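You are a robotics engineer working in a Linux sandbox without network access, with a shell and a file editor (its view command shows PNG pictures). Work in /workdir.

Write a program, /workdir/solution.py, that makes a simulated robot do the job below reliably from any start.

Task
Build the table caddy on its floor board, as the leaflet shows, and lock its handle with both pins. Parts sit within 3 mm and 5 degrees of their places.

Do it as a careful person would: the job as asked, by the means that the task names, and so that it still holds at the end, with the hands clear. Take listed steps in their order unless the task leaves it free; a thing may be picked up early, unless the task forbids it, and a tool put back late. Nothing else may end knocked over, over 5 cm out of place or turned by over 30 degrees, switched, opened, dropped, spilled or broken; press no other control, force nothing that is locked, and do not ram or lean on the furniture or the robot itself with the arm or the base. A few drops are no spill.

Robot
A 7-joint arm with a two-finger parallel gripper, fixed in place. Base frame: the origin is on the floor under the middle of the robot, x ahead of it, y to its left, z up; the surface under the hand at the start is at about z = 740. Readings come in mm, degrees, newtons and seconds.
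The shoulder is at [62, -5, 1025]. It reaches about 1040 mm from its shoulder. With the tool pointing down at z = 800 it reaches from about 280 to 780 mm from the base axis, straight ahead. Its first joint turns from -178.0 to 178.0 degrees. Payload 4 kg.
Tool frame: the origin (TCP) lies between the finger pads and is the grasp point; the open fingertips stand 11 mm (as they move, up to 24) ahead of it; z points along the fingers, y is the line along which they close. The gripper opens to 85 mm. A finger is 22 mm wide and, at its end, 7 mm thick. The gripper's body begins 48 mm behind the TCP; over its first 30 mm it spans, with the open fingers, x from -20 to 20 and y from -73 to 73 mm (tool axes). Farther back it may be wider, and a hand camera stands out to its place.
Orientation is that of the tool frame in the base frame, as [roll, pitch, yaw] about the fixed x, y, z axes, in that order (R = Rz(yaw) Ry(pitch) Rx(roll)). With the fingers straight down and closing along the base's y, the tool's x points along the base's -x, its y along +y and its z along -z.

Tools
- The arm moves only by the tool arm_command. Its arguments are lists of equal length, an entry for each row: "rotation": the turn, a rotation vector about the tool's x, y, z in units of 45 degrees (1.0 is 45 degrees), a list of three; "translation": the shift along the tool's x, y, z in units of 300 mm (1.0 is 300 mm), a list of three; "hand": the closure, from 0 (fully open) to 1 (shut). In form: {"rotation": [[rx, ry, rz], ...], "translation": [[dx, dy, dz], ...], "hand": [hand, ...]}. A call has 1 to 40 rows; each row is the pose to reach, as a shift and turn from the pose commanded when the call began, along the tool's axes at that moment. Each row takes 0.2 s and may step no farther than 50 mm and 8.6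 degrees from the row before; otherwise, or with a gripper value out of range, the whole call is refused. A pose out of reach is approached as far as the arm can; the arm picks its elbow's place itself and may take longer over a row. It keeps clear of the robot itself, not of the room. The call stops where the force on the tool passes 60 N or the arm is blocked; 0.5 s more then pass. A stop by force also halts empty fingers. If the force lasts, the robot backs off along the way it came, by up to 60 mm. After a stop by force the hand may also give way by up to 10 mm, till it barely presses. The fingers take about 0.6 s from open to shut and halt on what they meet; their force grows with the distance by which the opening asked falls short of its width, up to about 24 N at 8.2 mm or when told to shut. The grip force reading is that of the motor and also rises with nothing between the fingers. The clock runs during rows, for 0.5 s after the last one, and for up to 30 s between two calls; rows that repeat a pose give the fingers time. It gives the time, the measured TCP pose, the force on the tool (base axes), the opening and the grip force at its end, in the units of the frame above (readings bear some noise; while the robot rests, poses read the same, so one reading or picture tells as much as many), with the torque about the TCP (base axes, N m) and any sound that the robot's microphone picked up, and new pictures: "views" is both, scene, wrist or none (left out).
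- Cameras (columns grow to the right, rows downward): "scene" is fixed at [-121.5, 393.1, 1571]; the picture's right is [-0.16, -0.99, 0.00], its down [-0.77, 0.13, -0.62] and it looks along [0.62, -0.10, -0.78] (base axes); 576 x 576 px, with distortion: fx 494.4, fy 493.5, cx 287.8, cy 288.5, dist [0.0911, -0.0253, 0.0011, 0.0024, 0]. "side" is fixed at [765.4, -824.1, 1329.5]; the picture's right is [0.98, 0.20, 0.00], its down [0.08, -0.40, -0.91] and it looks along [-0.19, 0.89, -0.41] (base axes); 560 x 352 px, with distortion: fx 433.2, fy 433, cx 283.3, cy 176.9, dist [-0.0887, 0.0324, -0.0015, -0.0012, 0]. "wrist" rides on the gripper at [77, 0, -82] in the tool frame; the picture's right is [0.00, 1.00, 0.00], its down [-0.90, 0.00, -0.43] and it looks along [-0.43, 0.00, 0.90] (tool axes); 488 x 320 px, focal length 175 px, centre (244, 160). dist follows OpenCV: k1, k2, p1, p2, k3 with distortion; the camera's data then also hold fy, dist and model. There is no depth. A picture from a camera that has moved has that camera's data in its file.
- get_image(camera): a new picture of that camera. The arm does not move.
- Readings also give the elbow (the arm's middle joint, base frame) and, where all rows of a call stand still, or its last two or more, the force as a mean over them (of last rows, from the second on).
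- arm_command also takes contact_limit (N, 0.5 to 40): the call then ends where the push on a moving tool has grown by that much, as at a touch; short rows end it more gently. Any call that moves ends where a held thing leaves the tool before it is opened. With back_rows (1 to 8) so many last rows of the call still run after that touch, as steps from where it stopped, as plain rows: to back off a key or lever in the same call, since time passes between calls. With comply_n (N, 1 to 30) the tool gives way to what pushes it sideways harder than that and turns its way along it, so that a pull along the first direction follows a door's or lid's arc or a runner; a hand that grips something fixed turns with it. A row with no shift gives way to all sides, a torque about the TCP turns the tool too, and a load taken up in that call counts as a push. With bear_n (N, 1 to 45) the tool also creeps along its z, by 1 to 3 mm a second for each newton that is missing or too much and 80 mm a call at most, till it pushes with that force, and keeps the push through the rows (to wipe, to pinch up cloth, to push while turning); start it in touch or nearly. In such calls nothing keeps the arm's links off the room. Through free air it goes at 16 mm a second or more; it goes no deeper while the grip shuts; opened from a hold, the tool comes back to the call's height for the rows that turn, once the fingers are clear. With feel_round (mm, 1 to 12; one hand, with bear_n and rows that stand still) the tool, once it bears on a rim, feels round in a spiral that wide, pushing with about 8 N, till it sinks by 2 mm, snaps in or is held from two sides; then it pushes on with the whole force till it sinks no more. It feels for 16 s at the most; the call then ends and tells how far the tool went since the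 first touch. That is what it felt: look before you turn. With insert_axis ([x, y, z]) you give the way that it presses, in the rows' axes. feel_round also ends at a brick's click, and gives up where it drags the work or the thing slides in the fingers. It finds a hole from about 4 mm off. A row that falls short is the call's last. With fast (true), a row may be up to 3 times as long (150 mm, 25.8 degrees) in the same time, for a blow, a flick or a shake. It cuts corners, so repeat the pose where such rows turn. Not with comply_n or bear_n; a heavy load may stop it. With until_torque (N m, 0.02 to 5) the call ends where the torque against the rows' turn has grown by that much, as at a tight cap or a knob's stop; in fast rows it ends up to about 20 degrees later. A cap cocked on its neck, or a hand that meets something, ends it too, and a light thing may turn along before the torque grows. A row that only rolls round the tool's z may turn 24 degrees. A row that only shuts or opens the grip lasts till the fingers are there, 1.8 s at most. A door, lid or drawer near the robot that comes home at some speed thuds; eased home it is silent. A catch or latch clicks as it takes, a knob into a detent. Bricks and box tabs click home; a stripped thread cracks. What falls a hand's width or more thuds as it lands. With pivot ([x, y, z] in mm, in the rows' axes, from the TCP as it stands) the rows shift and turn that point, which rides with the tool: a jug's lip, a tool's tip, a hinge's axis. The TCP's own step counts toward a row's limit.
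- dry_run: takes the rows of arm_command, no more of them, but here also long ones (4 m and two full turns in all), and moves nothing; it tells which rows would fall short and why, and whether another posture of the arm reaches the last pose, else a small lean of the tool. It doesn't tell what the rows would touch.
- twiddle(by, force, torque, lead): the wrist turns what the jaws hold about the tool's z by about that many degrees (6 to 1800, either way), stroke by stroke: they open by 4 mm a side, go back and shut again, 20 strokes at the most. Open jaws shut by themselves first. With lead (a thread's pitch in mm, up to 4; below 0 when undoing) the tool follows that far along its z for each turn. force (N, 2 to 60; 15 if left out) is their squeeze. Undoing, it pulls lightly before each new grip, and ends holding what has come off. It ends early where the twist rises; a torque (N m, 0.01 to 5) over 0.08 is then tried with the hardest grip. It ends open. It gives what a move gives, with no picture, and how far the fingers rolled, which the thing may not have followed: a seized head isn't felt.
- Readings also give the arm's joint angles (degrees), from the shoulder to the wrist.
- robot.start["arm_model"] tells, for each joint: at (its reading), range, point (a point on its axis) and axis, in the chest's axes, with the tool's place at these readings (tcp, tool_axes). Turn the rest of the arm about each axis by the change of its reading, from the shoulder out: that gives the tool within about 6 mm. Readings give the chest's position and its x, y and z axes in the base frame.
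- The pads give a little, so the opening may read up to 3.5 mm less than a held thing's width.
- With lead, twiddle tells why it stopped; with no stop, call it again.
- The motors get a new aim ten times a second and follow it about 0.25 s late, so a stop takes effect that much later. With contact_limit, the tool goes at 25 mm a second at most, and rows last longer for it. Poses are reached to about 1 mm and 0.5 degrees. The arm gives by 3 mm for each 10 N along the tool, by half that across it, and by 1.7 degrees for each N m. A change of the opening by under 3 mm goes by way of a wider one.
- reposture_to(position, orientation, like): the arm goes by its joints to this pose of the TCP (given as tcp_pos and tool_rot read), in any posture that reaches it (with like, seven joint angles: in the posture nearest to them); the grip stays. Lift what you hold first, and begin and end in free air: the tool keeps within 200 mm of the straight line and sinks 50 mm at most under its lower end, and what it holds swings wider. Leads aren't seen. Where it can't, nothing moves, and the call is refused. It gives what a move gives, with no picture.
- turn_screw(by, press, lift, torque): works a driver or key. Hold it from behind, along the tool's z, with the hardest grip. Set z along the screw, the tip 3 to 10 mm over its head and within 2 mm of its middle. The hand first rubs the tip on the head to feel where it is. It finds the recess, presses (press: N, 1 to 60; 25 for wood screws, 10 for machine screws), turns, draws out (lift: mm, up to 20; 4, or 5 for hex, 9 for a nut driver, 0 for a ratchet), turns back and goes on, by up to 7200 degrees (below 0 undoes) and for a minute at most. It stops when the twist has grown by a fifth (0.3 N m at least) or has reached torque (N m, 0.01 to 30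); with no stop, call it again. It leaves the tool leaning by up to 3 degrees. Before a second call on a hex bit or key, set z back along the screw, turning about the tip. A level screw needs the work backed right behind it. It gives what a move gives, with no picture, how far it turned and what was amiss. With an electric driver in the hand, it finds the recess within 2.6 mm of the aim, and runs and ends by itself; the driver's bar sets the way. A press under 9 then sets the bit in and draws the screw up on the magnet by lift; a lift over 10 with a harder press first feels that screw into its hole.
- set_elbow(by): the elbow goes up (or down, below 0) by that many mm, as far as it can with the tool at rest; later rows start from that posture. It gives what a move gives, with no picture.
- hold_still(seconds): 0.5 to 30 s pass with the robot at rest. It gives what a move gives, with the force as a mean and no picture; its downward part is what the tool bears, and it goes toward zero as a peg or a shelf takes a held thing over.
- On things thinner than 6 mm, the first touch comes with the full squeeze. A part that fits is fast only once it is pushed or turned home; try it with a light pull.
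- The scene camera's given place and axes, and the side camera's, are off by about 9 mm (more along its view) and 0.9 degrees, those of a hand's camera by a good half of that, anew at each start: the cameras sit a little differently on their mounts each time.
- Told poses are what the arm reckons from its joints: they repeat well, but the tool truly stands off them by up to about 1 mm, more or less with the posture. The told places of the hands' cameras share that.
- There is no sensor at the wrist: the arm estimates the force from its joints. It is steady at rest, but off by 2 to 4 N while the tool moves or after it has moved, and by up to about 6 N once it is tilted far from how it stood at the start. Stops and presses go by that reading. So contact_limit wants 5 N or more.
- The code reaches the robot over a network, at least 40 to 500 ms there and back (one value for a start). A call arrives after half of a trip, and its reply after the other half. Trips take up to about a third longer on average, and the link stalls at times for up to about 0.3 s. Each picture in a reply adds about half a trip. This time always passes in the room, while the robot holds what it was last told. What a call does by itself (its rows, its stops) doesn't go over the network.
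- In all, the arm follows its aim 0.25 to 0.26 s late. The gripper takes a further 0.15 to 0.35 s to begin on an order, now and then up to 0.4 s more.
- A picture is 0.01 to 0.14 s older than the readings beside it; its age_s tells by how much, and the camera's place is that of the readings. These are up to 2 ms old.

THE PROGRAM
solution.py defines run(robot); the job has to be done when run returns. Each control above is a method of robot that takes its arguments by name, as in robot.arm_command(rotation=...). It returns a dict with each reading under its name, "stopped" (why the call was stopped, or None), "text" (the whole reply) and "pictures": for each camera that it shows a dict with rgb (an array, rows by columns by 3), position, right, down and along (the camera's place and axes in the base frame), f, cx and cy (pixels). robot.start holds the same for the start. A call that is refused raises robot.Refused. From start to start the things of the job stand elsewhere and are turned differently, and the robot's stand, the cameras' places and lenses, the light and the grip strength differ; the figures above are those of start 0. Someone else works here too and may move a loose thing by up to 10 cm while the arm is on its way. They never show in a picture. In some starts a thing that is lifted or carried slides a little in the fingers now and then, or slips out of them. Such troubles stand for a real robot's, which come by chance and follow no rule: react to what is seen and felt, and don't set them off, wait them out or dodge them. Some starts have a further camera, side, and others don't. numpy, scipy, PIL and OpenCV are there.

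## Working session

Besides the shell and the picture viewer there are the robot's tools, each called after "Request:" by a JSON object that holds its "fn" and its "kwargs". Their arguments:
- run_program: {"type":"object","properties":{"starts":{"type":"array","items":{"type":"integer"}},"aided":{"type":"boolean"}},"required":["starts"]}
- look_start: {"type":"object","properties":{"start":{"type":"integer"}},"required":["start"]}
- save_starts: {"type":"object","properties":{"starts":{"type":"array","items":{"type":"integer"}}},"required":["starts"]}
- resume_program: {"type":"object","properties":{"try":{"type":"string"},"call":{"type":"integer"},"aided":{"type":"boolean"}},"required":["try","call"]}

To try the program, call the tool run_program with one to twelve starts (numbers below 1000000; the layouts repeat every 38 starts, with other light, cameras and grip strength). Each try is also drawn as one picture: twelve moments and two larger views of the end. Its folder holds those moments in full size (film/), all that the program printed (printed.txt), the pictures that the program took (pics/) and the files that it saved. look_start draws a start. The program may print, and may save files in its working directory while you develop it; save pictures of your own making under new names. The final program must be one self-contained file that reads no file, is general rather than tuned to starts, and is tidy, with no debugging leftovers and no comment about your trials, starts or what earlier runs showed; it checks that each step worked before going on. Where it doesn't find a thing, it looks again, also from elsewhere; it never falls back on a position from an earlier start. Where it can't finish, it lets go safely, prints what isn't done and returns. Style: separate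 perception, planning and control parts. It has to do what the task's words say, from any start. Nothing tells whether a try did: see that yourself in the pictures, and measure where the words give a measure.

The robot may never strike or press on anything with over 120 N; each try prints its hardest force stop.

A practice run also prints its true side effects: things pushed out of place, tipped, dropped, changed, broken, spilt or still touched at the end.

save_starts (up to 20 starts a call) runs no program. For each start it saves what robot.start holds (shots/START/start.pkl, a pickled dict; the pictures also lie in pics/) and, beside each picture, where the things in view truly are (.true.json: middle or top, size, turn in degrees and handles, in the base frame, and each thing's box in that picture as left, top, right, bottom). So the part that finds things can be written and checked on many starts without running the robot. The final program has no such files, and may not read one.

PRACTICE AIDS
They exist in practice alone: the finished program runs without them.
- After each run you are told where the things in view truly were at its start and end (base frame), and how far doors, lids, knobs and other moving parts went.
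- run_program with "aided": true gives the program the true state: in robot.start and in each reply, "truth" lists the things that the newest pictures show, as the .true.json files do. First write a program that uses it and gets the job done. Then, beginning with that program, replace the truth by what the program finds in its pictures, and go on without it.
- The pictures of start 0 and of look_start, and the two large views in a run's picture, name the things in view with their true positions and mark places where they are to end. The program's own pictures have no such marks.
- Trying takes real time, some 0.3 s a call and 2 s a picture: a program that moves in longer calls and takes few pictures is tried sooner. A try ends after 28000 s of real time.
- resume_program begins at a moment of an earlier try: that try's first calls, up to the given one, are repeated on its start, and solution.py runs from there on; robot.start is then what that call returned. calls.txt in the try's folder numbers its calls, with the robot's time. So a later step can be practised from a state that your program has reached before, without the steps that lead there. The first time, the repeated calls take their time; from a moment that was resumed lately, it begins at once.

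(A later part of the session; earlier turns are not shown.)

```bash
cd /workdir && cat src/f_control.py
```

```text
# ======================================================================================
# Control
# ======================================================================================

class Trouble(Exception):
    """A step did not go as it should."""
    weight = 1      # toward giving up


class Moved(Trouble):
    """A thing is not where it was thought to be."""

    def __init__(self, body):
        super().__init__(f"the {body.name} is not where it was")
        self.body = body


class Slipped(Trouble):
    """It is not known how the held part sits in the fingers."""


class Misfit(Trouble):
    """A part does not go into its place."""
    weight = 5


class Stuck(Trouble):
    """The planner knows no way on."""
    weight = 6


class GiveUp(Exception):
    """The job cannot be finished."""


LOOKOUT_Z = 1040.0      # over all that is on the table, with the wrist under the shelf
RETRY_OFFSETS = [(0, 0), (0, 0), (0, 1.4), (0, -1.4), (1.3, 0), (-1.3, 0), (1.2, 1.4), (-1.2, -1.4), (1.2, -1.4),
                 (-1.2, 1.4), (0, 2.8), (0, -2.8), (2.6, 0), (-2.6, 0)]
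SLIDING_WAYS = [(24, 2.0, 0.0), (14, 3.5, -1.0), (14, 0.5, 1.0), (14, 2.0, -2.0)]     # the bar's stroke, dip and lift


class Arm:
    """The robot's arm and hand. Every move is given from the measured pose, so that errors don't add up."""

    def __init__(self, robot):
        self.robot, self.closure, self.hand = robot, 0.0, Body("hand", None)
        self.note(robot.start)

    def note(self, reply):
        self.pose = pose(reply["tcp_pos"], Rotation.from_euler("xyz", reply["tool_rot"], degrees=True).as_matrix())
        self.hand.local = self.pose
        self.width = float(np.clip(reply["width"], 0, FULL_OPENING))
        self.joints, self.elbow = reply["joint angles"], np.array(reply["elbow"], float)
        self.stopped = reply.get("stopped")

    def call(self, control, **arguments):
        try:
            self.note(getattr(self.robot, control)(**arguments))
        except self.robot.Refused as refusal:
            raise Trouble(f"the robot refused a move: {refusal}") from refusal

    def follow(self, path, **options):
        """Goes through these tool poses, a row each. Returns False if the arm was stopped on the way."""
        path, origin = list(path), self.pose
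        while path:
            rows = [inverse(origin) @ tool for tool in path[:40]]
            turns = [turn_vector(row[:3, :3]) for row in rows]
            count = next((i for i, vector in enumerate(turns) if np.linalg.norm(vector) > 165), len(rows))
            self.call("arm_command", rotation=[(vector / 45).tolist() for vector in turns[:count]],
                      translation=[(row[:3, 3] / 300).tolist() for row in rows[:count]],
                      hand=[self.closure] * count, views="none", **options)
            if self.stopped:
                return False
            origin, path = path[count - 1], path[count:]
        return True

    def glide(self, goal, step=15.0, **options):
        """A straight move."""
        first, last = tool_coordinates(self.pose), tool_coordinates(goal)
        last[5] = first[5] + wrap(last[5] - first[5])
        return self.follow(smooth_path([first, last], step, 4.0), **options)

    def settle(self, goal, tries=2):
        """Takes up what friction in the joints has left of a move."""
        for _ in range(tries):
            distance, angle = gap(self.pose, goal)
            if distance > 0.35 or angle > 0.15:
                self.glide(goal)

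    def set_opening(self, width):
        widths, closures = (0, 8.3, 17.3, 25.3, 41.9, 67.8, FULL_OPENING), (1, 0.9, 0.8, 0.7, 0.5, 0.2, 0)
        self.closure = float(np.interp(width, widths, closures))
        self.follow([self.pose] * 3)

    def rest(self):
        self.call("hold_still", seconds=0.5)

    def picture(self, camera):
        return self.robot.get_image(camera=camera)["pictures"][camera]


class Worker:
    """The skills: looking, travelling, taking a part and putting it somewhere."""

    def __init__(self, robot):
        self.arm, self.reach = Arm(robot), Reach(robot.start)
        self.scene = Scene(robot.start, self.arm.hand)
        self.planner = Planner(self.scene, self.reach, np.array(robot.start["pictures"]["scene"]["position"], float))
        self.held, self.grasp = None, None
        self.aim = np.eye(4)        # the tool pose at which the present move is to take or leave a part

    # ---- looking

    def view(self, name, picture):
        tool = self.arm.pose
        boxes = hand_boxes(round(self.arm.width)).grown(1.5).moved(tool)
        if name == "wrist":
            eye = np.array([picture["position"]], float)
            boxes = boxes.subset([boxes.subset(i).distance_to(eye)[0] > 8 for i in range(len(boxes.centre))])
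        else:
            ends = (apply(tool, -self.reach.hand * Z), self.reach.shoulder)
            boxes = Boxes.join([boxes] + [Boxes.beam(end, self.arm.elbow, Z, 55, 55, 45) for end in ends])
        return self.scene.view(name, picture, boxes)

    def look(self, cameras=("wrist", "scene")):
        self.arm.rest()
        self.check_hold()
        return [self.view(name, self.arm.picture(name)) for name in cameras]

    def lookout(self, spot, height, roll):
        """A tool pose over a spot, drawn in as far as the arm needs, with the last joint at about `roll`."""
        azimuth = self.reach.azimuth(spot)
        radius = max(np.linalg.norm(spot[:2] - self.reach.shoulder[:2]), 340)
        while True:
            tool = pose(self.reach.polar(radius, azimuth, height), turn(Z * (azimuth + roll)) @ POINTING_DOWN)
            if self.planner.arm_room(tool) > 35 or radius < 340:
                return tool
            radius -= 15

    def look_from_above(self, spot, roll):
        hanging = apply(self.scene.in_hand(self.held), self.held.shape.corners)[:, 2].max() if self.held else 0
        tool = self.lookout(spot, LOOKOUT_Z + max(0, hanging - 70), roll)
        self.travel(tool)
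        if self.contorted() and not self.held:
            self.straighten_arm()
            self.travel(tool)
        return self.look(self.scene.mounts)

    def seek(self, body, views=()):
        """Finds a thing that is not where it was thought to be, looking from further places if need be."""
        scene, spot, side = self.scene, body.middle(), np.sign(self.arm.joints[6])
        near_views, is_part = [view for view in views if view.name == "wrist"], body in scene.parts.values()
        for swing, roll in ((0, 60), (0, 150), (0, -60), (-22, -140), (22, -90), (-40, 0), (40, 90)):
            try:
                fresh = self.look_from_above(apply(flat(0, 0, 0, swing), spot), roll * side)
            except Moved:
                raise
            except Trouble:
                continue
            if near_views and is_part and body not in scene.things():
                scene.review(near_views + fresh)
            if near_views and scene.locate(body, near_views + fresh, spot, 300 if swing == 0 else 520):
                if body.parent or not is_part or self.held:
                    return
                fresh += self.views_around(body.middle())
                if scene.find(body, fresh, body.middle(), 60 + np.max(body.shape.high - body.shape.low) / 2):
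                    return scene.review(fresh)
            near_views += [view for view in fresh if view.name == "wrist"]
        raise GiveUp(f"the {body.name} is nowhere to be seen")

    def views_around(self, spot):
        """Pictures of a spot from close by and from several sides."""
        views, side = [], np.sign(self.arm.joints[6])
        for roll in (120, 20, -80):
            for height in (150, 230):
                tool = self.lookout(spot, spot[2] + height, roll * side)
                if hand_boxes(round(self.arm.width)).moved(tool).clearance(self.planner.obstacles()) > 25:
                    with contextlib.suppress(Trouble):
                        self.travel(tool)
                        views += self.look()
                        break
        return views

    def check_on(self, body, views, bar_shifted=False):
        """Makes sure that a thing at rest is where it is thought to be."""
        before = body.pose
        if not self.scene.follow_up(body, views, bar_shifted):
            raise Moved(body)
        distance, angle = gap(before, body.pose)
        if distance > 9 or angle > 5:
            raise Trouble(f"the {body.name} has shifted")

    def check_hold(self):
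        """Notices a part that has left the fingers."""
        if self.held and not self.grasp.holds(self.arm.width):
            part, self.held = self.held, None
            part.put(part.pose)
            self.scene.placed.discard(part)
            self.arm.set_opening(self.grasp.width + 2 * FINGER_ROOMS[-1])
            if self.arm.pose[2, 3] < LOOKOUT_Z - 50:
                self.arm.glide(self.arm.pose @ pose(-self.grasp.standoff * Z), step=10.0)
            raise Moved(part)

    # ---- moving

    def raise_elbow(self):
        """The arm lets its elbow drift aside, while the planner reckons with it up."""
        sag = self.reach.joints(self.arm.pose[None])[1][0, 2] - self.arm.elbow[2]
        if sag > 20:
            self.arm.call("set_elbow", by=min(sag, 300))
            self.check_hold()

    def contorted(self):
        """Whether the arm is far from the posture in which its hand plainly points down."""
        joints = self.arm.joints
        return joints[1] < 0 or joints[5] < 0 or abs(joints[2]) > 60 or abs(joints[4]) > 45

    def straighten_arm(self):
        """High over the table, brings the arm into the elbow-up posture that the planner reckons with."""
        place = self.lookout(self.arm.pose[:3, 3], LOOKOUT_Z, 0)[:3, 3]
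        azimuth = self.reach.azimuth(place)
        self.arm.call("reposture_to", position=place.tolist(), orientation=[180, 0, azimuth + 120],
                      like=[azimuth, 20, 0, 80, 0, 80, 120])

    def make_room(self):
        """Where there is no path, goes a little way up, or once it is high, toward where the arm has room."""
        way = self.lookout(self.arm.pose[:3, 3], LOOKOUT_Z, 0)[:3, 3] - self.arm.pose[:3, 3]
        way = way[2] * Z if way[2] > 60 else way
        self.feel_to(shifted(self.arm.pose, unit(way) * min(np.linalg.norm(way), 40)))

    def travel(self, goal):
        """Takes the hand to a pose through free air."""
        for _ in range(3):
            path = self.planner.route(self.arm.pose, goal, round(self.arm.width), self.held, self.arm.joints[6])
            if path is not None:
                arrived = self.arm.follow(path)
                self.check_hold()
                if not arrived:
                    break
                self.raise_elbow()
                distance, angle = gap(self.arm.pose, goal)
                if distance < 8 and angle < 4:
                    return
            if not self.held and self.arm.pose[2, 3] > LOOKOUT_Z - 25 and (path is None or self.contorted()):
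                self.straighten_arm()
            elif path is None:
                self.make_room()
        raise Trouble("the arm did not get through")

    def ease_to(self, goal):
        """A slow, straight move."""
        self.arm.glide(goal, step=6.0)
        self.check_hold()

    def feel_to(self, goal, limit=8.0):
        """A straight move that ends at a touch. Returns how far it fell short."""
        self.arm.glide(goal, step=5.0, contact_limit=limit)
        self.check_hold()
        return gap(self.arm.pose, goal)[0]

    def carrying(self, frame):
        """The tool pose that brings the held part to this pose."""
        return frame @ inverse(self.scene.in_hand(self.held))

    # ---- taking and putting

    def take(self, part, grasp):
        arm, scene, source = self.arm, self.scene, self.planner.source_of(part)
        self.aim = source.pose @ grasp.tool
        opening = self.planner.opening(self.aim, grasp, self.planner.obstacles(part))[0]
        arm.set_opening(opening)
        self.travel(self.aim @ pose(-grasp.standoff * Z))
        self.check_on(part, self.look())
        tool = part.pose @ grasp.tool
        arm.glide(tool @ pose((8 - grasp.standoff) * Z))
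        if self.feel_to(tool @ pose(-8 * Z)) > 3 or self.feel_to(tool) > 3:
            arm.glide(tool @ pose(-grasp.standoff * Z))
            raise Moved(part)
        arm.settle(tool)
        miss = inverse(tool) @ arm.pose
        arm.set_opening(0)
        if not grasp.holds(arm.width):
            if arm.width < 3:
                scene.empty_spots.append(part.middle())
            arm.set_opening(opening)
            arm.glide(tool @ pose(-grasp.standoff * Z))
            raise Moved(part)
        part.anchor = inverse(grasp.tool @ in_pad_plane(miss))
        scene.hang(part)
        self.held, self.grasp = part, grasp
        self.planner.laid_down.discard(part)
        if source.run:
            self.ease_to(shifted(arm.pose, -source.run * source.way_in))

    def measure_hold(self, station, views, refine=True):
        """Corrects where the held part sits in the fingers and makes sure that it can still get to its station."""
        part = self.held
        hold = self.scene.follow_hold(part, views, refine)
        if not hold.seen:
            raise Slipped(f"the {part.name} is not seen where it should be in the fingers")
        if hold.slid:
            self.grasp = Grasp(part.shape, inverse(part.anchor), self.grasp.width)
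            if np.isinf(self.planner.costs(part, station, [self.grasp])[0]):
                raise Trouble(f"the {part.name} has slid too far in the fingers")
        return hold

    def show_hold(self, station):
        """Shows the fixed cameras how the held part hangs in the fingers, and comes back."""
        part = self.held
        self.travel(self.planner.display(self.hovering(station), round(self.arm.width), part))
        self.measure_hold(station, self.look(self.scene.mounts))
        part.anchor = in_pad_plane(self.scene.in_hand(part) @ inverse(part.anchor)) @ part.anchor
        self.scene.hang(part)
        self.hover(station)

    def hovering(self, station):
        """The tool pose that holds the part before a station; higher over a socket, as far as the arm reaches."""
        extras = (35, 18, 0) if station.way_in[2] < -0.9 else (0,)
        tools = np.array([self.carrying(station.short_of(station.run + extra)) for extra in extras])
        return next((tool for tool, margin in zip(tools, self.reach.judge(tools)[0]) if margin > 8), tools[-1])

    def hover(self, station):
        self.aim = self.carrying(station.pose)
        self.travel(self.hovering(station))

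    def line_up(self, station):
        """Measures the held part and its station, and brings the part to just before the way in."""
        near = shown = False
        for _ in range(7):
            views = self.look()
            refine = not (near and self.held.shape is PIN)      # a pin's tip merges with the hole
            hold = self.measure_hold(station, views, refine)
            if station.parent:
                self.check_on(station.parent, views)
            if hold.unclear and (hold.slid or not shown and not near):
                self.show_hold(station)
                near, shown = False, True
                continue
            near = not hold.slid
            goal = self.carrying(station.short_of(station.depth + 5)) if near else self.hovering(station)
            distance, angle = gap(self.arm.pose, goal)
            self.ease_to(goal)
            if near and distance < 2 and angle < 0.8:
                return

    def push_in(self, station, offset):
        """Moves the held part along its way in till it meets something."""
        stages = np.arange(station.depth + 1.5, 4, -9.0 if np.any(station.lean) else -16.5)
        for distance in np.append(stages, -6):
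            goal = shifted(self.carrying(station.short_of(distance)), offset)
            if self.feel_to(goal, 9.0) > 3 and distance > 0:
                break
            if distance > station.depth:
                self.arm.settle(goal)
            elif distance > LAP:
                self.wiggle(station, goal)
        if self.held.shape is not PIN and 2.5 <= self.to_go(station) < station.depth - 3:
            self.push_home(station)

    def wiggle(self, station, tool):
        """Lowers a slat past the rims of the notches under it from side to side, so that neither end stays caught."""
        down, across = 7 * station.way_in, 1.8 * station.pose[:3, 1]
        self.arm.follow(shifted(tool, row / 18 * down + np.sin(row * np.pi / 3) * across) for row in range(1, 19))
        self.check_hold()

    def push_home(self, station):
        """A part that stops halfway in may have swung in the fingers. If it is past the rims, it is pushed on."""
        hold = self.measure_hold(station, self.look())
        if hold.slid and not hold.unclear and self.proud(station) < LAP - 3:
            self.set_straight(station)
            self.feel_to(self.carrying(station.short_of(-6)), 9.0)
            if self.to_go(station) >= 2.5:
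                self.measure_hold(station, self.look())

    def to_go(self, station):
        """How far the held part has yet to go along its way in."""
        return (station.pose - self.held.pose)[:3, 3] @ station.way_in

    def proud(self, station):
        """The same for that corner of it that has farthest to go."""
        return (apply(station.pose - self.held.pose, self.held.shape.corners) @ station.way_in).max()

    def set_straight(self, station):
        self.ease_to(self.carrying(station.short_of(max(self.proud(station), 0) + 2)))

    def draw_out(self, station):
        """Takes the held part back out of its socket: straight, or it would wedge and lift the caddy."""
        self.set_straight(station)
        self.ease_to(self.carrying(station.short_of(station.depth + 8)))
        self.ease_to(self.hovering(station))

    def is_home(self, station):
        """Whether the held part has gone all the way in. A pin that stops on a rim tells by that how low it hangs."""
        part, short = self.held, self.to_go(station)
        if part.shape is not PIN:
            return short < 2.5
        if short < 5:
            return not (station.parent and short < -2.8)    # else its head has met nothing
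        if abs(short - station.depth) < 8:
            felt = shifted(part.pose, (short - station.depth + 0.4) * station.way_in)
            part.anchor = shifted(part.anchor, (inverse(self.arm.pose) @ felt - part.anchor)[:3, 3])
            self.scene.hang(part)
        return False

    def put(self, station):
        """Lowers the held part into a station and lets go of it there."""
        if self.grasp.rough:
            return self.lay_down(station)
        self.hover(station)
        for x, y in RETRY_OFFSETS:
            self.line_up(station)
            try:
                self.push_in(station, station.pose[:3, :3] @ (x, y, 0))
                if self.is_home(station):
                    return self.let_go(station)
            finally:
                if self.held:
                    self.draw_out(station)
        raise Misfit(f"the {self.held.name} does not go in")

    def lay_down(self, station):
        """Lowers the held part over a free spot, however it hangs in the fingers, till it touches, and lets go."""
        self.hover(station)
        self.feel_to(shifted(self.carrying(station.pose), -25 * Z), 7.0)
        self.planner.laid_down.add(self.held)
        self.let_go(Station(self.held.pose))

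    def enter_hole(self, station):
        """Brings the tip of the held bar into an end board. A miss shows as the light caddy gives way."""
        for across, up in RETRY_OFFSETS[:6]:
            self.line_up(station)
            offset = station.frame[:3, :3] @ (0, across, up)
            tools = [shifted(self.carrying(station.short_of(station.depth + way)), offset) for way in (1.5, -14, 8)]
            self.ease_to(tools[0])
            self.arm.settle(tools[0])
            if self.feel_to(tools[1], 7.0) < 3 and self.scene.follow_drag(self.look()) < 3:
                return
            self.ease_to(tools[2])
        raise Misfit("the handle bar does not go into its hole")

    def slide(self, station):
        """Pushes the held bar on to a station, stroke by stroke. Where it jams, the light caddy goes along.

        An end board leans with the bar that rubs in it, so a bar that runs through just one goes with its tip dipped.
        """
        side = np.sign(station.local[0, 3])
        hole, hinge = pose((side * SLOT_X, 0, HOLE_Z)), np.cross(Z, station.local_way) * abs(side)

        def tool(left, dip, lift):
            local = shifted(station.local, lift * Z - left * station.local_way)
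            return self.carrying(station.frame @ hole @ pose(rotation=turn(hinge * dip)) @ inverse(hole) @ local)

        for stroke, dip, lift in SLIDING_WAYS:
            self.ease_to(tool(self.to_go(station), dip, lift))
            for _ in range(int(150 / stroke)):
                left = self.to_go(station) - stroke
                short = self.feel_to(tool(left if left > 4 else 0, dip, lift), 7.0)
                if self.scene.follow_drag(self.look()) > 4 or short > 4:
                    break
                if self.to_go(station) < 4:
                    return self.ease_to(self.carrying(station.pose))
            self.ease_to(tool(self.to_go(station) + 7, dip, lift))
        self.leave_threaded()
        raise Misfit("the handle bar jams in its hole")

    def leave_threaded(self):
        """Lets go of the bar where it is in the end boards."""
        floor = self.scene.floor
        self.let_go(Station(inverse(floor.pose) @ self.held.pose, floor))

    def rock(self, station, stroke):
        """The end boards lean with the bar that rubs in them: ever shorter strokes leave them upright round it."""
        strokes = [0] + [reach * (-1) ** i for i, reach in enumerate(np.arange(stroke, 1.5, -0.8))] + [0, 0]
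        self.arm.follow(self.carrying(station.short_of(-way))
                        for way in np.interp(np.arange(0, len(strokes) - 1, 0.2), range(len(strokes)), strokes))
        self.check_hold()
        self.arm.settle(self.carrying(station.pose))

    def let_go(self, station):
        part, self.held = self.held, None
        tool = self.arm.pose
        part.put(station.pose, station.parent)
        self.scene.placed.add(part)
        self.arm.set_opening(self.planner.opening(tool, self.grasp, self.planner.obstacles(part))[0])
        self.arm.glide(tool @ pose(-self.grasp.standoff * Z), step=10.0)
        self.check_on(part, self.look(), bar_shifted=part.shape is BAR)
```

```bash
cd /workdir && cat src/e_plan.py
```

```text
# ======================================================================================
# Planning
# ======================================================================================

POINTING_DOWN = turn(X * 180)
FINGER_ROOMS = (10.0, 6.0, 3.5, 2.0)     # on each side of a part before the fingers close, the widest that fits
# How a part can stand on a narrow side with nothing round it: its turn about y, and the cost of that risk.
NARROW_STANDS = {END_BOARD: (110.3, 1.0), RAIL: (90, 2.0), DIVIDER: (90, 0.8), BAR: (90, 1.0)}
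LEAST_ROOM = 0.35
SAG = 25.0                          # allowed for under a carried part, in case it slides
EMPTY_STEP, LOADED_STEP = 38.0, 28.0     # the longest shift of a row through free air
PALM_ROOM = Boxes.span((-28, 28), (-24, 24), (-70, -40))
CADDY_MARKS = np.array(list(itertools.product(np.linspace(-110, 110, 7), (-56, 56), (0, 50))))


class Reach:
    """What the arm can reach with its elbow up."""

    def __init__(self, start):
        model = start["arm_model"]
        points = np.array(model["point"]) + start["chest position"]
        self.shoulder = np.append(points[0, :2], points[1, 2])
        self.upper_arm = np.linalg.norm(points[3] - points[1])
        self.forearm = np.linalg.norm(points[5] - points[3])
        self.length = self.upper_arm + self.forearm - 15
        self.hand = np.linalg.norm(np.add(model["tcp"], start["chest position"]) - points[5])

    def joints(self, tools):
        """Places of the wrist and the elbow for an array of tool poses."""
        wrist = tools[:, :3, 3] - self.hand * tools[:, :3, 2]
        length = np.linalg.norm(wrist - self.shoulder, axis=1, keepdims=True)
        outward = (wrist - self.shoulder) / length
        along = (self.upper_arm ** 2 - self.forearm ** 2 + length ** 2) / (2 * length)
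        rise = np.sqrt(np.maximum(self.upper_arm ** 2 - along ** 2, 0))
        return wrist, self.shoulder + along * outward + rise * unit(Z - outward * outward[:, 2:])

    def posture(self, tools):
        """For each tool pose, the room left to the arm's limits (mm; a degree counts 3) and the last joint's angle."""
        wrist, elbow = self.joints(tools)
        fingers, forearm, offset = tools[:, :3, 2], unit(wrist - elbow), wrist - self.shoulder
        hinge = unit(np.cross(forearm, fingers))
        bend = np.degrees(np.arccos(np.clip(np.sum(forearm * fingers, axis=1), -1, 1)))
        twist = np.degrees(np.arccos(np.clip(np.sum(hinge * unit(np.cross(Z, offset)), axis=1), -1, 1)))
        roll = np.degrees(np.arctan2(np.sum(tools[:, :3, 0] * hinge, axis=1),
                                     np.sum(tools[:, :3, 0] * np.cross(fingers, hinge), axis=1)))
        length = np.linalg.norm(offset, axis=1)
        room = np.min([self.length - length, length - 300, 3 * (112 - bend), 3 * (bend - 18),
                       3 * (135 - twist), np.linalg.norm(offset[:, :2], axis=1) - 230], axis=0)
        return room, roll

    def judge(self, tools):
        """The same, with the last joint's limit counted in."""
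        room, roll = self.posture(tools)
        return np.minimum(room, 3 * (166 - np.abs(roll))), roll

    def follows(self, start, path, roll=None):
        """Whether the arm can follow a path from a pose at which its last joint stands at `roll`."""
        rooms, rolls = self.posture(np.concatenate([start[None], path]))
        rolls = np.unwrap(rolls, period=360)
        if roll is not None:
            rolls += 360 * round((roll - rolls[0]) / 360)
        return (np.abs(rolls).max() <= max(168, abs(rolls[0]) + 1, abs(rolls[-1]) + 1) and abs(rolls[-1]) <= 180
                and rooms.min() >= min(-6, rooms[0] - 3, rooms[-1] - 3))

    def forearm_boxes(self, tools):
        return Boxes.join(Boxes.beam(wrist, elbow, Z, 55, 65, 45) for wrist, elbow in zip(*self.joints(tools)))

    def azimuth(self, point):
        return bearing(point[:2] - self.shoulder[:2])

    def polar(self, radius, azimuth, z):
        return np.append(self.shoulder[:2], z) + turn(Z * azimuth) @ X * radius


class Grasp:
    """A pose of the tool in a part's frame, with the part's width there and how poor a hold it is.

    In a rough grasp the pads meet edges, not faces, so the part may turn as they close.
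    """

    def __init__(self, shape, tool, width, cost=0.0, rough=False):
        self.tool, self.width, self.cost, self.rough = tool, width, cost, rough
        between = np.linspace(-40, fingertip(width), 30)[:, None, None] * Z + np.array([-14, 0, 14])[:, None] * X
        between = between.reshape(-1, 3)
        deepest = between[shape.boxes.distance_to(apply(tool, between)) < 1.5, 2].min(initial=10)
        self.standoff = max(42.0, fingertip(width) - deepest + 14)    # how far back the fingertips are clear of it

    def holds(self, width):
        """Whether shut fingers that stand this far apart have the part."""
        return width > 3 if self.rough else abs(width - self.width) < 2.3


# Where a shape can be held: closing axis, width, points between the pads, how far the fingertips pass them, cost.
GRIP_SITES = {
    END_BOARD: [(Y, 12, [(0, 0, 134), (0, 0, 112)], 16, 0.0), (X, 40, [(0, 0, 136)], 13, 0.4)],
    RAIL: [(Y, 8, [(x, 0, 5) for x in (-38, -20, 20, 38)], 13, 0.0),
           (Y, 8, [(x, 0, 9) for x in (-22, 22)], 7, 0.3), (Z, 36, [(x, 0, 0) for x in (-60, -22, 22, 60)], 10, 0.4)],
    DIVIDER: [(Y, 8, [(x, 0, 7) for x in (-22, 0, 22)], 10, 0.0), (Z, 36, [(x, 0, 0) for x in (-20, 0, 20)], 10, 0.4)],
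    BAR: [(axis, 16, [(x, 0, 0) for x in (-75, -56, -38, -22, 22, 38, 56, 75)], 10, 0.0) for axis in (Y, Z)],
    PIN: [(X, 15.8, [(0, y, 19) for y in (0, -8.5, 8.5, -11, 11)], 14, 0.0), (X, 15.8, [(0, 0, 23)], 3, 1.5),
          (Y, 7.8, [(0, 0, 19)], 13, 0.3), (Y, 7.8, [(0, 0, 23)], 3, 1.8)],
}


@functools.cache
def grasps_of(shape):
    """All the ways to hold a shape, among them those that keep the fingers off whatever it lies on."""
    volume = shape.boxes.half.prod(1)
    balance = volume @ shape.boxes.centre / volume.sum()
    weight = 8 * volume.sum() * 6e-6
    grasps = []
    for axis, width, points, depth, site_cost in GRIP_SITES[shape]:
        tip, fingers, palm = fingertip(width), finger_boxes(width + 1), palm_boxes(width)
        pad = np.stack(np.meshgrid(np.arange(-10, 11, 2), [0], tip - np.arange(1, 37, 2)), axis=-1).reshape(-1, 3)
        for point, angle in itertools.product(points, np.arange(0, 360, 7.5 if shape is END_BOARD else 15)):
            approach = turn(axis * angle) @ np.roll(axis, 1)
            deep = pose(point + approach * (depth - tip), np.column_stack([np.cross(axis, approach), axis, approach]))
            tools = [deep]
            for ground in (side * np.roll(axis, step) for step in (1, 2) for side in (1, -1)):
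                excess = (apply(deep, fingers.corners()) @ ground).max() - (shape.corners @ ground).max() + 1.2
                if excess > 0 and ground @ approach > -0.01:
                    tools.append(shifted(deep, -excess * ground))
            for tool in tools:
                touching = np.all([shape.boxes.distance_to(apply(tool, pad + side * (width / 2 - 0.4) * Y)) < 0.01
                                   for side in (-1, 1)], axis=0)
                if touching.sum() < 14 or fingers.moved(tool).clearance(shape.boxes) < 0.2:
                    continue
                contact = apply(tool, pad[touching])
                radius = np.linalg.norm(contact - contact.mean(0), axis=1).mean()
                lever = np.linalg.norm(contact.mean(0) - balance)
                cost = site_cost + 12 / touching.sum() + weight * lever / radius / 25
                for hand in (tool, tool @ flat(0, 0, 0, 180)):
                    if Boxes.join([palm, PALM_ROOM]).moved(hand).clearance(shape.boxes) > 0.5:
                        grasps.append(Grasp(shape, hand, width, cost))
    return grasps


def pinches_of(part):
    """Rough grasps of a loose part, with the fingertips level however it leans."""
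    shape, frame = part.shape, part.pose
    skin = np.linspace(shape.edges[:, 0], shape.edges[:, 1], 60).reshape(-1, 3)
    across, grasps = unit(np.cross(Z + 0.01 * X, frame[:3, :3] @ shape.long_axis)), []
    for closing, tilt in itertools.product((across, np.cross(across, Z)), (0, 15, -15, 30, -30, 45, -45)):
        approach = turn(closing * tilt) @ -Z
        axes = inverse(frame) @ pose(part.middle(), np.column_stack([np.cross(closing, approach), closing, approach]))
        points = apply(inverse(axes), skin)
        for site in np.arange(-80, 81, 8):
            band = points[np.abs(points[:, 0] - site) < 10]
            if len(band) == 0 or abs(band[:, 0].mean() - site) > 7 or not 7 < np.ptp(band[:, 1]) < 64:
                continue
            left, right = band[:, 1].min(), band[:, 1].max()
            contact = max(band[np.abs(band[:, 1] - side) < 0.5, 2].min() for side in (left, right))
            width = round(right - left)
            for depth, yaw in itertools.product((3.5, 6, 11), (0, 180)):
                tool = axes @ flat(site, (left + right) / 2, contact + depth - fingertip(width), yaw)
                if hand_boxes(width + 3).moved(tool).clearance(shape.boxes) > 0.2:
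                    grasps.append(Grasp(shape, tool, width, abs(site) / 60 + 6 / depth, rough=True))
    return grasps


class Station:
    """A place where a part can rest, and the straight way by which it gets there or leaves.

    `depth` of the way's `run` lies inside a socket. The part starts on it tipped by the rotation vector `lean`.
    """

    def __init__(self, local, parent=None, way_in=-Z, depth=0.0, run=None, cost=0.0, lean=(0, 0, 0)):
        self.local, self.parent, self.cost = local, parent, cost
        self.local_way, self.depth, self.lean = way_in, depth, lean
        self.run = depth + 22 if run is None else run

    @property
    def frame(self):
        return self.parent.pose if self.parent else np.eye(4)

    @property
    def pose(self):
        return self.frame @ self.local

    @property
    def way_in(self):
        return self.frame[:3, :3] @ self.local_way

    def short_of(self, distance):
        tipped = turn(np.multiply(self.lean, np.clip((distance - 6) / 10, 0, 1)))
        return self.frame @ pose(self.local[:3, 3] - distance * tipped @ self.local_way, tipped @ self.local[:3, :3])

    def twins(self, shape):
        return [Station(self.local @ twin, self.parent, self.local_way, self.depth, self.run, self.cost, self.lean)
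                for twin in shape.twins]


def tool_coordinates(tool):
    """Position, swing away from pointing down, and turn about the vertical: six numbers that blend well."""
    axis = np.cross(-Z, tool[:3, 2])
    swing = unit(axis) * np.degrees(np.arctan2(np.linalg.norm(axis), -tool[2, 2]))
    return np.array([*tool[:3, 3], *swing[:2], bearing(turn(-swing) @ tool[:3, 0])])


def tool_poses(coordinates):
    """The tool poses for rows of these six numbers."""
    coordinates = np.asarray(coordinates)
    tools = np.tile(np.eye(4), (len(coordinates), 1, 1))
    tools[:, :3, 3] = coordinates[:, :3]
    tools[:, :3, :3] = turn(coordinates[:, 3:] * (1, 1, 0)) @ turn(coordinates[:, 3:] * Z) @ POINTING_DOWN
    return tools


def smooth_path(waypoints, step, turn_step=7.5):
    """Tool poses, one for each row, through waypoints in tool coordinates, eased at the ends and corners.

    `step` is the longest shift of a row: one number, or one for each leg.
    """
    waypoints = np.array(waypoints)
    legs = np.diff(waypoints, axis=0)
    rows = np.maximum(np.linalg.norm(legs[:, :3], axis=1) / step,
                      (np.linalg.norm(legs[:, 3:5], axis=1) + np.abs(legs[:, 5])) / turn_step)
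    stamps = np.append(0, np.cumsum(rows + 1e-6))
    times = np.linspace(0, stamps[-1], int(np.ceil(stamps[-1])) + 1)
    samples = np.column_stack([np.interp(times, stamps, column) for column in waypoints.T])
    padded = np.vstack([samples[:1], samples, samples[-1:], samples[-1:]])
    return tool_poses((padded[:-2] + padded[1:-1] + padded[2:]) / 3)


def keeps_clear(boxes, sag, start, path, obstacles, margin):
    """Whether boxes that ride on the tool, `sag` lower, pass the obstacles. The margin shrinks toward the ends."""
    def clearance(tool):
        return boxes.moved(shifted(tool, -sag * Z)).clearance(obstacles, margin + 2)

    ends = [(end, clearance(end) - 1.5) for end in (start, path[-1])]
    for tool in path[np.argsort(np.abs(np.arange(len(path)) - len(path) / 2))]:
        needed = min(margin, *(room + (margin + 2) * np.linalg.norm((tool - end)[:3, 3] * (0.006, 0.006, 0.001))
                               for end, room in ends))
        if clearance(tool) < needed:
            return False
    return True


class Planner:
    """Chooses grasps, resting places and paths that the arm reaches and that touch nothing."""

    def __init__(self, scene, reach, eye):
        self.scene, self.reach, self.eye = scene, reach, eye    # `eye` is the scene camera's place
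        self.failures = []          # tool poses at which a move has gone wrong
        self.laid_down = set()      # parts whose last move was from a pinch to a free spot

    def fixtures(self):
        """The table and, once the leaflet is found, that and the furniture round it."""
        leaflet = self.scene.leaflet
        if leaflet not in self.scene.placed:
            return TABLE
        return Boxes.join([TABLE, leaflet.boxes().grown(10), SURROUNDINGS.moved(leaflet.pose)])

    def obstacles(self, without=None):
        bodies = [body for body in self.scene.things() if body not in (without, self.scene.leaflet)]
        return Boxes.join([self.fixtures()] + [body.boxes() for body in bodies])

    def arm_room(self, tool):
        """How far the arm is from its limits and the forearm from the things in the room, in mm."""
        forearm = self.reach.forearm_boxes(tool[None])
        return min(self.reach.judge(tool[None])[0][0], forearm.clearance(self.obstacles()) + 25)

    def hand_room(self, tools, width, obstacles):
        """How well the hand clears the obstacles at these poses: 0 is not at all, 1 is enough, 3 is amply."""
        room = np.inf
        for boxes, enough in ((finger_boxes(width), 0.7), (palm_boxes(width), 5.0)):
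            if room > LEAST_ROOM:
                swept = Boxes.join(boxes.moved(tool) for tool in tools)
                room = min(room, swept.clearance(obstacles, 3 * enough) / enough)
        return room

    def opening(self, tool, grasp, obstacles):
        """The opening with which the fingers can come to a grasp or leave it, and the room that they have then."""
        tools = [tool @ pose(-distance * Z) for distance in np.linspace(0, grasp.standoff, 4)]
        for rank, side in enumerate(FINGER_ROOMS):
            room = self.hand_room(tools, grasp.width + 2 * side, obstacles)
            if room > 1:
                break
        return grasp.width + 2 * side, min(room, (3, 2, 1.3, 0.8)[rank])

    def robot_boxes(self, tool, width):
        arm = Boxes.beam(self.reach.shoulder, self.reach.joints(tool[None])[1][0], Z, 55, 55, 45)
< truncated lines 283-296 >
...       obstacles, holds = self.obstacles(part), np.array([grasp.tool for grasp in grasps])
        way = np.array([station.short_of(d) for d in np.linspace(0, station.run, 2 + int(station.run / 20))])
        tools, away, back = way[0] @ holds, way[-1] @ holds, way[0] @ holds
        back[:, :3, 3] -= np.array([[grasp.standoff] for grasp in grasps]) * tools[:, :3, 2]
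        margins, rolls = zip(*(self.reach.judge(t) for t in (tools, away, back)))
        margin = np.where(np.ptp(rolls, axis=0) < 90, np.min(np.add(margins, [[0], [0], [5]]), axis=0), -np.inf)
        tilt = np.degrees(np.arccos(np.clip(-tools[:, 2, 2], -1, 1)))
        failed = sum((np.abs(tools - tool)[:, :3] * (60, 60, 60, 1)).max((1, 2)) < 12 for tool in self.failures)
        extra = station.cost + tilt / 60 + 1.5 * np.maximum(0, 1 - margin / 45) ** 2 + 0.5 * failed ** 2
        costs = np.full(len(grasps), np.inf)
        for i in np.nonzero((margin > -5) & (tilt < 93) & (failed < 3))[0]:
            room = self.hand_room(way @ holds[i], grasps[i].width, obstacles)
            if room > LEAST_ROOM:
                room = min(room, self.opening(tools[i], grasps[i], obstacles)[1])
            if room > LEAST_ROOM and self.reach.forearm_boxes(np.array([tools[i], away[i]])).clearance(obstacles) > 15:
                blind = obstacles.hide((away[i] @ HAND_CAMERA)[:3, 3], station.pose[None, :3, 3] + Z)[0]
                costs[i] = extra[i] + 0.15 * (3 - room) + 4 * max(0, 1 - room) + 0.4 * blind
                if station.parent is self.scene.floor:
                    costs[i] += self.blindness(away[i], grasps[i].width)
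        return costs

    def cheapest(self, part, grasps, so_far, stations):
        """The best (cost, grasp, station), given what each grasp has cost so far."""
        usable = np.nonzero(np.isfinite(so_far))[0]
        best = (np.inf, None, None)
        for station in stations if len(usable) else []:
            costs = so_far[usable] + self.costs(part, station, [grasps[i] for i in usable])
            if costs.min() < best[0]:
                best = (costs.min(), grasps[usable[costs.argmin()]], station)
        return best

    def source_of(self, part):
        """Where a part rests now, with the way by which it comes free."""
        if part.parent is None:
            return self.way_out(part)
        if part.shape is BAR:
            return Station(part.pose, run=0)
        return Station(part.pose, depth=SEAT_DEPTH[part.shape] if self.scene.floor in part.lineage() else
                       max(HOLDER_DEPTH[part.shape], STAND_DEPTH))

    def way_out(self, part):
        """A loose part's station: it is lifted straight, or first drawn out from under whatever would catch it."""
        frame = shifted(part.pose, (min(self.scene.sunk(part), 3) + 0.7) * Z)    # it may be measured a little too deep
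        boxes, obstacles = part.shape.boxes.moved(frame), self.obstacles(part)
        heading = bearing(frame[:3, :3] @ part.shape.long_axis)
        ways = [(22.0, Z)] + [(run, unit(turn(Z * (heading + yaw)) @ X + 0.2 * Z))
                              for run in (15.0, 30.0, 50.0, 80.0) for yaw in (0, 180, 90, 270, 45, 135, 225, 315)]

        def catch(run, way):
            steps = [way * length for length in np.arange(4, run, 4)]
            steps += [way * run + rise * Z for rise in range(0, 40, 4)]
            return -Boxes.join(boxes.moved(pose(step)) for step in steps).clearance(obstacles, 2)

        allowed = max(-boxes.clearance(obstacles), 0) + 1.5
        run, way = next((choice for choice in ways if catch(*choice) < allowed), ways[0])
        return Station(frame, way_in=-way, run=run)

    def taking(self, part, grasps=None):
        """The grasps of a part, all exact ones unless given, and what it costs to take it with each."""
        grasps = grasps or grasps_of(part.shape)
        return grasps, np.array([grasp.cost for grasp in grasps]) + self.costs(part, self.source_of(part), grasps)

    def next_move(self, parts, goals, grasp=None):
        """The (part, grasp, station) that fills the hardest of the goals, or else leads toward one by way of a rest.

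        A goal is a list of stations that serve alike; `grasp` is given for a part that is in the hand already.
        Returns None if there is no such move.
        """
        askew = [part for part in parts if part.shape is PIN and part.parent is None and not is_level(part.pose)]
        if askew:       # too small for its lean to be measured well, so it is laid flat first
            _, pinch, station = self.into_the_open(askew[0])
            if pinch:
                return askew[0], pinch, station
        ways = [(part, [grasp], np.zeros(1)) if grasp else (part, *self.taking(part)) for part in parts]
        goals = [[twin for station in goal for twin in station.twins(parts[0].shape)] for goal in goals]
        table = [[(*self.cheapest(*way, goal), way[0]) for way in ways] for goal in goals]
        pairings = [[row[i] for row, i in zip(table, order)] for order in itertools.permutations(range(len(ways)))]
        pairing = min(pairings, key=lambda moves: sum(min(move[0], 50) for move in moves))

        def options():
            yield sorted(pairing, key=lambda move: -move[0])
            yield sorted(sum(table, []), key=lambda move: move[0])
            yield ((*self.by_way_of_rest(*way, sum(goals, [])), way[0]) for way in ways)
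            yield ((*self.into_the_open(part), part) for part in parts if part.parent is None)

        return next(((part, grasp, station) for moves in options() for _, grasp, station, part in moves if grasp), None)

    def into_the_open(self, part):
        """The best way to pinch an awkwardly lying part and bring it to a free spot.

        If that has been done and has not helped, the part is set down aslant, so that it comes to lie on its face.
        """
        rotation = part.pose[:3, :3]
        hinge = unit((rotation @ part.shape.long_axis + 0.01 * rotation[:, 0]) * (1, 1, 0))
        rotations = [turn(hinge * lean) @ rotation for lean in ((30, -30) if part in self.laid_down else (0,))]
        return self.cheapest(part, *self.taking(part, pinches_of(part)), self.open_places(part, rotations))

    def by_way_of_rest(self, part, grasps, so_far, goals):
        """The best first move to a resting place from which one or two more grasps bring a part to a goal."""
        rests, every = self.rests(part), grasps_of(part.shape)
        if not rests:
            return np.inf, None, None
        holding = np.array([grasp.cost for grasp in every]) + 3
        at_rest = np.array([self.costs(part, rest, every) for rest in rests])
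        finish = holding + np.min([self.costs(part, goal, every) for goal in goals], axis=0)
        once = (at_rest + finish).min(1)
        twice = (at_rest + holding + (at_rest + once[:, None]).min(0)).min(1)
        for rest, onward in zip(rests, np.minimum(once, twice)):
            rest.cost += onward
        return self.cheapest(part, grasps, so_far, [rest for rest in rests if np.isfinite(rest.cost)])

    def free_spots(self, part, count):
        """Places on the table, among the things on it, that have most room around them."""
        things = [body for body in self.scene.things() if body is not part]
        outline = cv2.convexHull(Boxes.join(body.boxes() for body in things).corners()[:, :2].astype(np.float32))
        grid = np.array([self.reach.polar(radius, azimuth, TABLE_Z + 5) for radius in range(380, 640, 30)
                         for azimuth in range(-90, 135, 3)])
        grid = grid[[cv2.pointPolygonTest(outline, tuple(spot[:2]), True) > 15 for spot in grid]]
        lying = Boxes.join(body.boxes() for body in things)
        standing = Boxes.join(body.boxes() for body in things if body.shape.wood != "board")
        room, ground = lying.distance_to(grid), np.full(len(grid), TABLE_Z)
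        for kit in self.scene.kits.values():
            inside = (kit.shape.high[:2] - np.abs(apply(inverse(kit.pose), grid)[:, :2])).min(1)
            holders = Boxes.join([standing, kit.boxes().subset(slice(1, None))])
            on_board = np.minimum(inside + 15, holders.distance_to(grid + 9 * Z))
            room, ground = np.where(inside > 15, on_board, room), np.where(inside > 15, kit.pose[2, 3], ground)
        merit = np.minimum(room, 60) + 0.3 * np.minimum(standing.distance_to(grid + 60 * Z), 200)
        spots = []
        for _ in range(count):
            best = merit.argmax()
            spots.append((grid[best, :2], ground[best]))
            merit[np.linalg.norm(grid - grid[best], axis=1) < 110] = -np.inf
        return spots

    def open_places(self, part, rotations, cost=0.0):
        """Stations at free spots for a part that is turned in one of these ways, and then about the vertical."""
        others = Boxes.join(body.boxes() for body in self.scene.things() if body is not part)
        frames = [resting_pose(part.shape, turn(Z * yaw) @ rotation, ground, spot)
                  for spot, ground in self.free_spots(part, 3) for rotation in rotations for yaw in range(0, 360, 45)]
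        return [Station(frame, cost=cost) for frame in frames
                if part.shape.boxes.moved(shifted(frame, 6 * Z)).clearance(others) > 5]

    def rests(self, part):
        """Places where a part can be put down to take it in another grasp."""
        shape = part.shape
        rotations = [rotation @ twin[:3, :3] for rotation in resting_turns(shape)[:2] for twin in shape.twins]
        by_upper_face = {tuple(np.round(rotation[2]) + 0): rotation for rotation in rotations}
        stations = self.open_places(part, list(by_upper_face.values()))
        if shape in NARROW_STANDS:
            angle, risk = NARROW_STANDS[shape]
            stations += self.open_places(part, [turn(Y * angle), turn(Y * -angle)], risk)
        for kit, local, depth in self.scene.holders(shape):
            if self.scene.vacant(kit.pose @ local, part):
                stations += Station(local, kit, depth=depth, cost=0.3 + 0.3 * (depth < 15)).twins(shape)
        return stations

    def display(self, tool, width, part):
        """A tool pose a little over this one, turned so that the scene camera sees the held part from the side."""
        inward = unit((self.reach.shoulder - tool[:3, 3]) * (1, 1, 0))
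        tools = np.array([pose(tool[:3, 3] + 70 * Z + way * inward, turn(Z * yaw) @ tool[:3, :3])
                          for way in (0, 60) for yaw in range(-90, 91, 15)])
        corners, merits = apply(self.scene.in_hand(part), part.shape.corners), []
        for shown in tools:
            facing = abs(shown[:3, 1] @ unit(self.eye - shown[:3, 3]))
            in_sight = np.mean(~self.robot_boxes(shown, width).hide(self.eye, apply(shown, corners)))
            merits.append(facing * in_sight - gap(shown, tool)[1] / 900 - (self.arm_room(shown) < 30))
        return tools[np.argmax(merits)]

    def route(self, start, goal, width, part=None, roll=None):
        """A free path between two tool poses, with `part` in the hand if given; None if there is none.

        Wide margins go before plain ways.
        """
        obstacles, movers = self.obstacles(part), [(hand_boxes(width), 0.0)]
        if part:
            movers += [(part.shape.boxes.moved(self.scene.in_hand(part)), sag) for sag in (0.0, SAG)]

        @functools.cache
        def paths(winding):
            first, last, found = tool_coordinates(start), tool_coordinates(goal), []
            for waypoints in self.winding_ways(first, last) if winding else self.plain_ways(first, last, bool(part)):
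                lengths = np.linalg.norm(np.diff(waypoints[:, :3], axis=0), axis=1)
                found.append(smooth_path(waypoints, np.clip(lengths / 4, 10, LOADED_STEP if part else EMPTY_STEP)))
            return [path for path in found if self.reach.follows(start, path, roll)]

        at_start = self.reach.forearm_boxes(start[None]).clearance(obstacles) - 1
        for (margin, count), winding in itertools.product(((20, 3), (6, 2), (0, 2)), (False, True)):
            for path in paths(winding):
                clear = (keeps_clear(boxes, sag, start, path, obstacles, margin) for boxes, sag in movers[:count])
                forearm = self.reach.forearm_boxes(path[::2]).clearance(obstacles)
                if forearm > (margin / 2 if margin else min(at_start, 0)) and all(clear):
                    return path
        return None

    def corner(self, end, height, inward):
        """A waypoint over the end of a path; where the arm lacks room, the hand points outward to make up for it."""
        outward = unit(end[:2] - self.reach.shoulder[:2])
        choices = [np.r_[end[:2] - inward * outward, height, end[3:5] + lean * outward[::-1] * (1, -1), end[5]]
                   for lean in (0, 8, 16, 24, 32)]
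        tools, fixtures = tool_poses(choices), self.fixtures()
        spare = self.reach.length - np.linalg.norm(self.reach.joints(tools)[0] - self.reach.shoulder, axis=1)
        fits = (length > 12 and self.reach.forearm_boxes(tool[None]).clearance(fixtures) > 12
                for tool, length in zip(tools, spare))
        return next(itertools.compress(choices, fits), choices[0])

    def plain_ways(self, first, last, loaded):
        """Waypoints between two tool poses: straight, or lifted and drawn in toward the robot; the lowest first.

        A loaded hand goes rather up than toward the table's edge.
        """
        detours = [(0, 0), *itertools.product((25, 50, 80, 110, 140, 180, 220, 270, 320), (0, 50, 120))]
        for lift, inward in sorted(detours, key=lambda detour: detour[0] + (3.0 if loaded else 1.2) * detour[1]):
            height = max(min(first[2], last[2]) + lift, first[2], last[2])
            waypoints = np.array([first, *(self.corner(end, height, inward) for end in (first, last) if lift), last])
            for extra in (0, -360, 360):
                waypoints[len(waypoints) // 2:, 5] = first[5] + wrap(last[5] - first[5]) + extra
                yield waypoints

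    def winding_ways(self, first, last):
        """Waypoints scattered about the straight way, the shortest way first."""
        random, ways = np.random.default_rng(0), []
        for extra in random.choice((0, 0, -360, 360), 600):
            last[5] = first[5] + wrap(last[5] - first[5]) + extra
            shares = np.sort(random.uniform(-0.3, 1.3, (2, 3)).clip(0, 1), axis=0)[:, [0, 0, 0, 1, 1, 2]]
            scatter = random.normal(size=(2, 6)) * (80, 80, 0, 6, 6, 0) * random.uniform(0.3, 1.5)
            vias = first + shares * (last - first) + scatter
            vias[:, 2] += random.uniform(0, 200) + random.uniform(0, 40, 2)
            if self.reach.posture(tool_poses(vias))[0].min() > 0:
                ways.append(np.array([first, *vias, last]))
        return sorted(ways, key=lambda way: np.linalg.norm(np.diff(way, axis=0), axis=1).sum())[:200]
```

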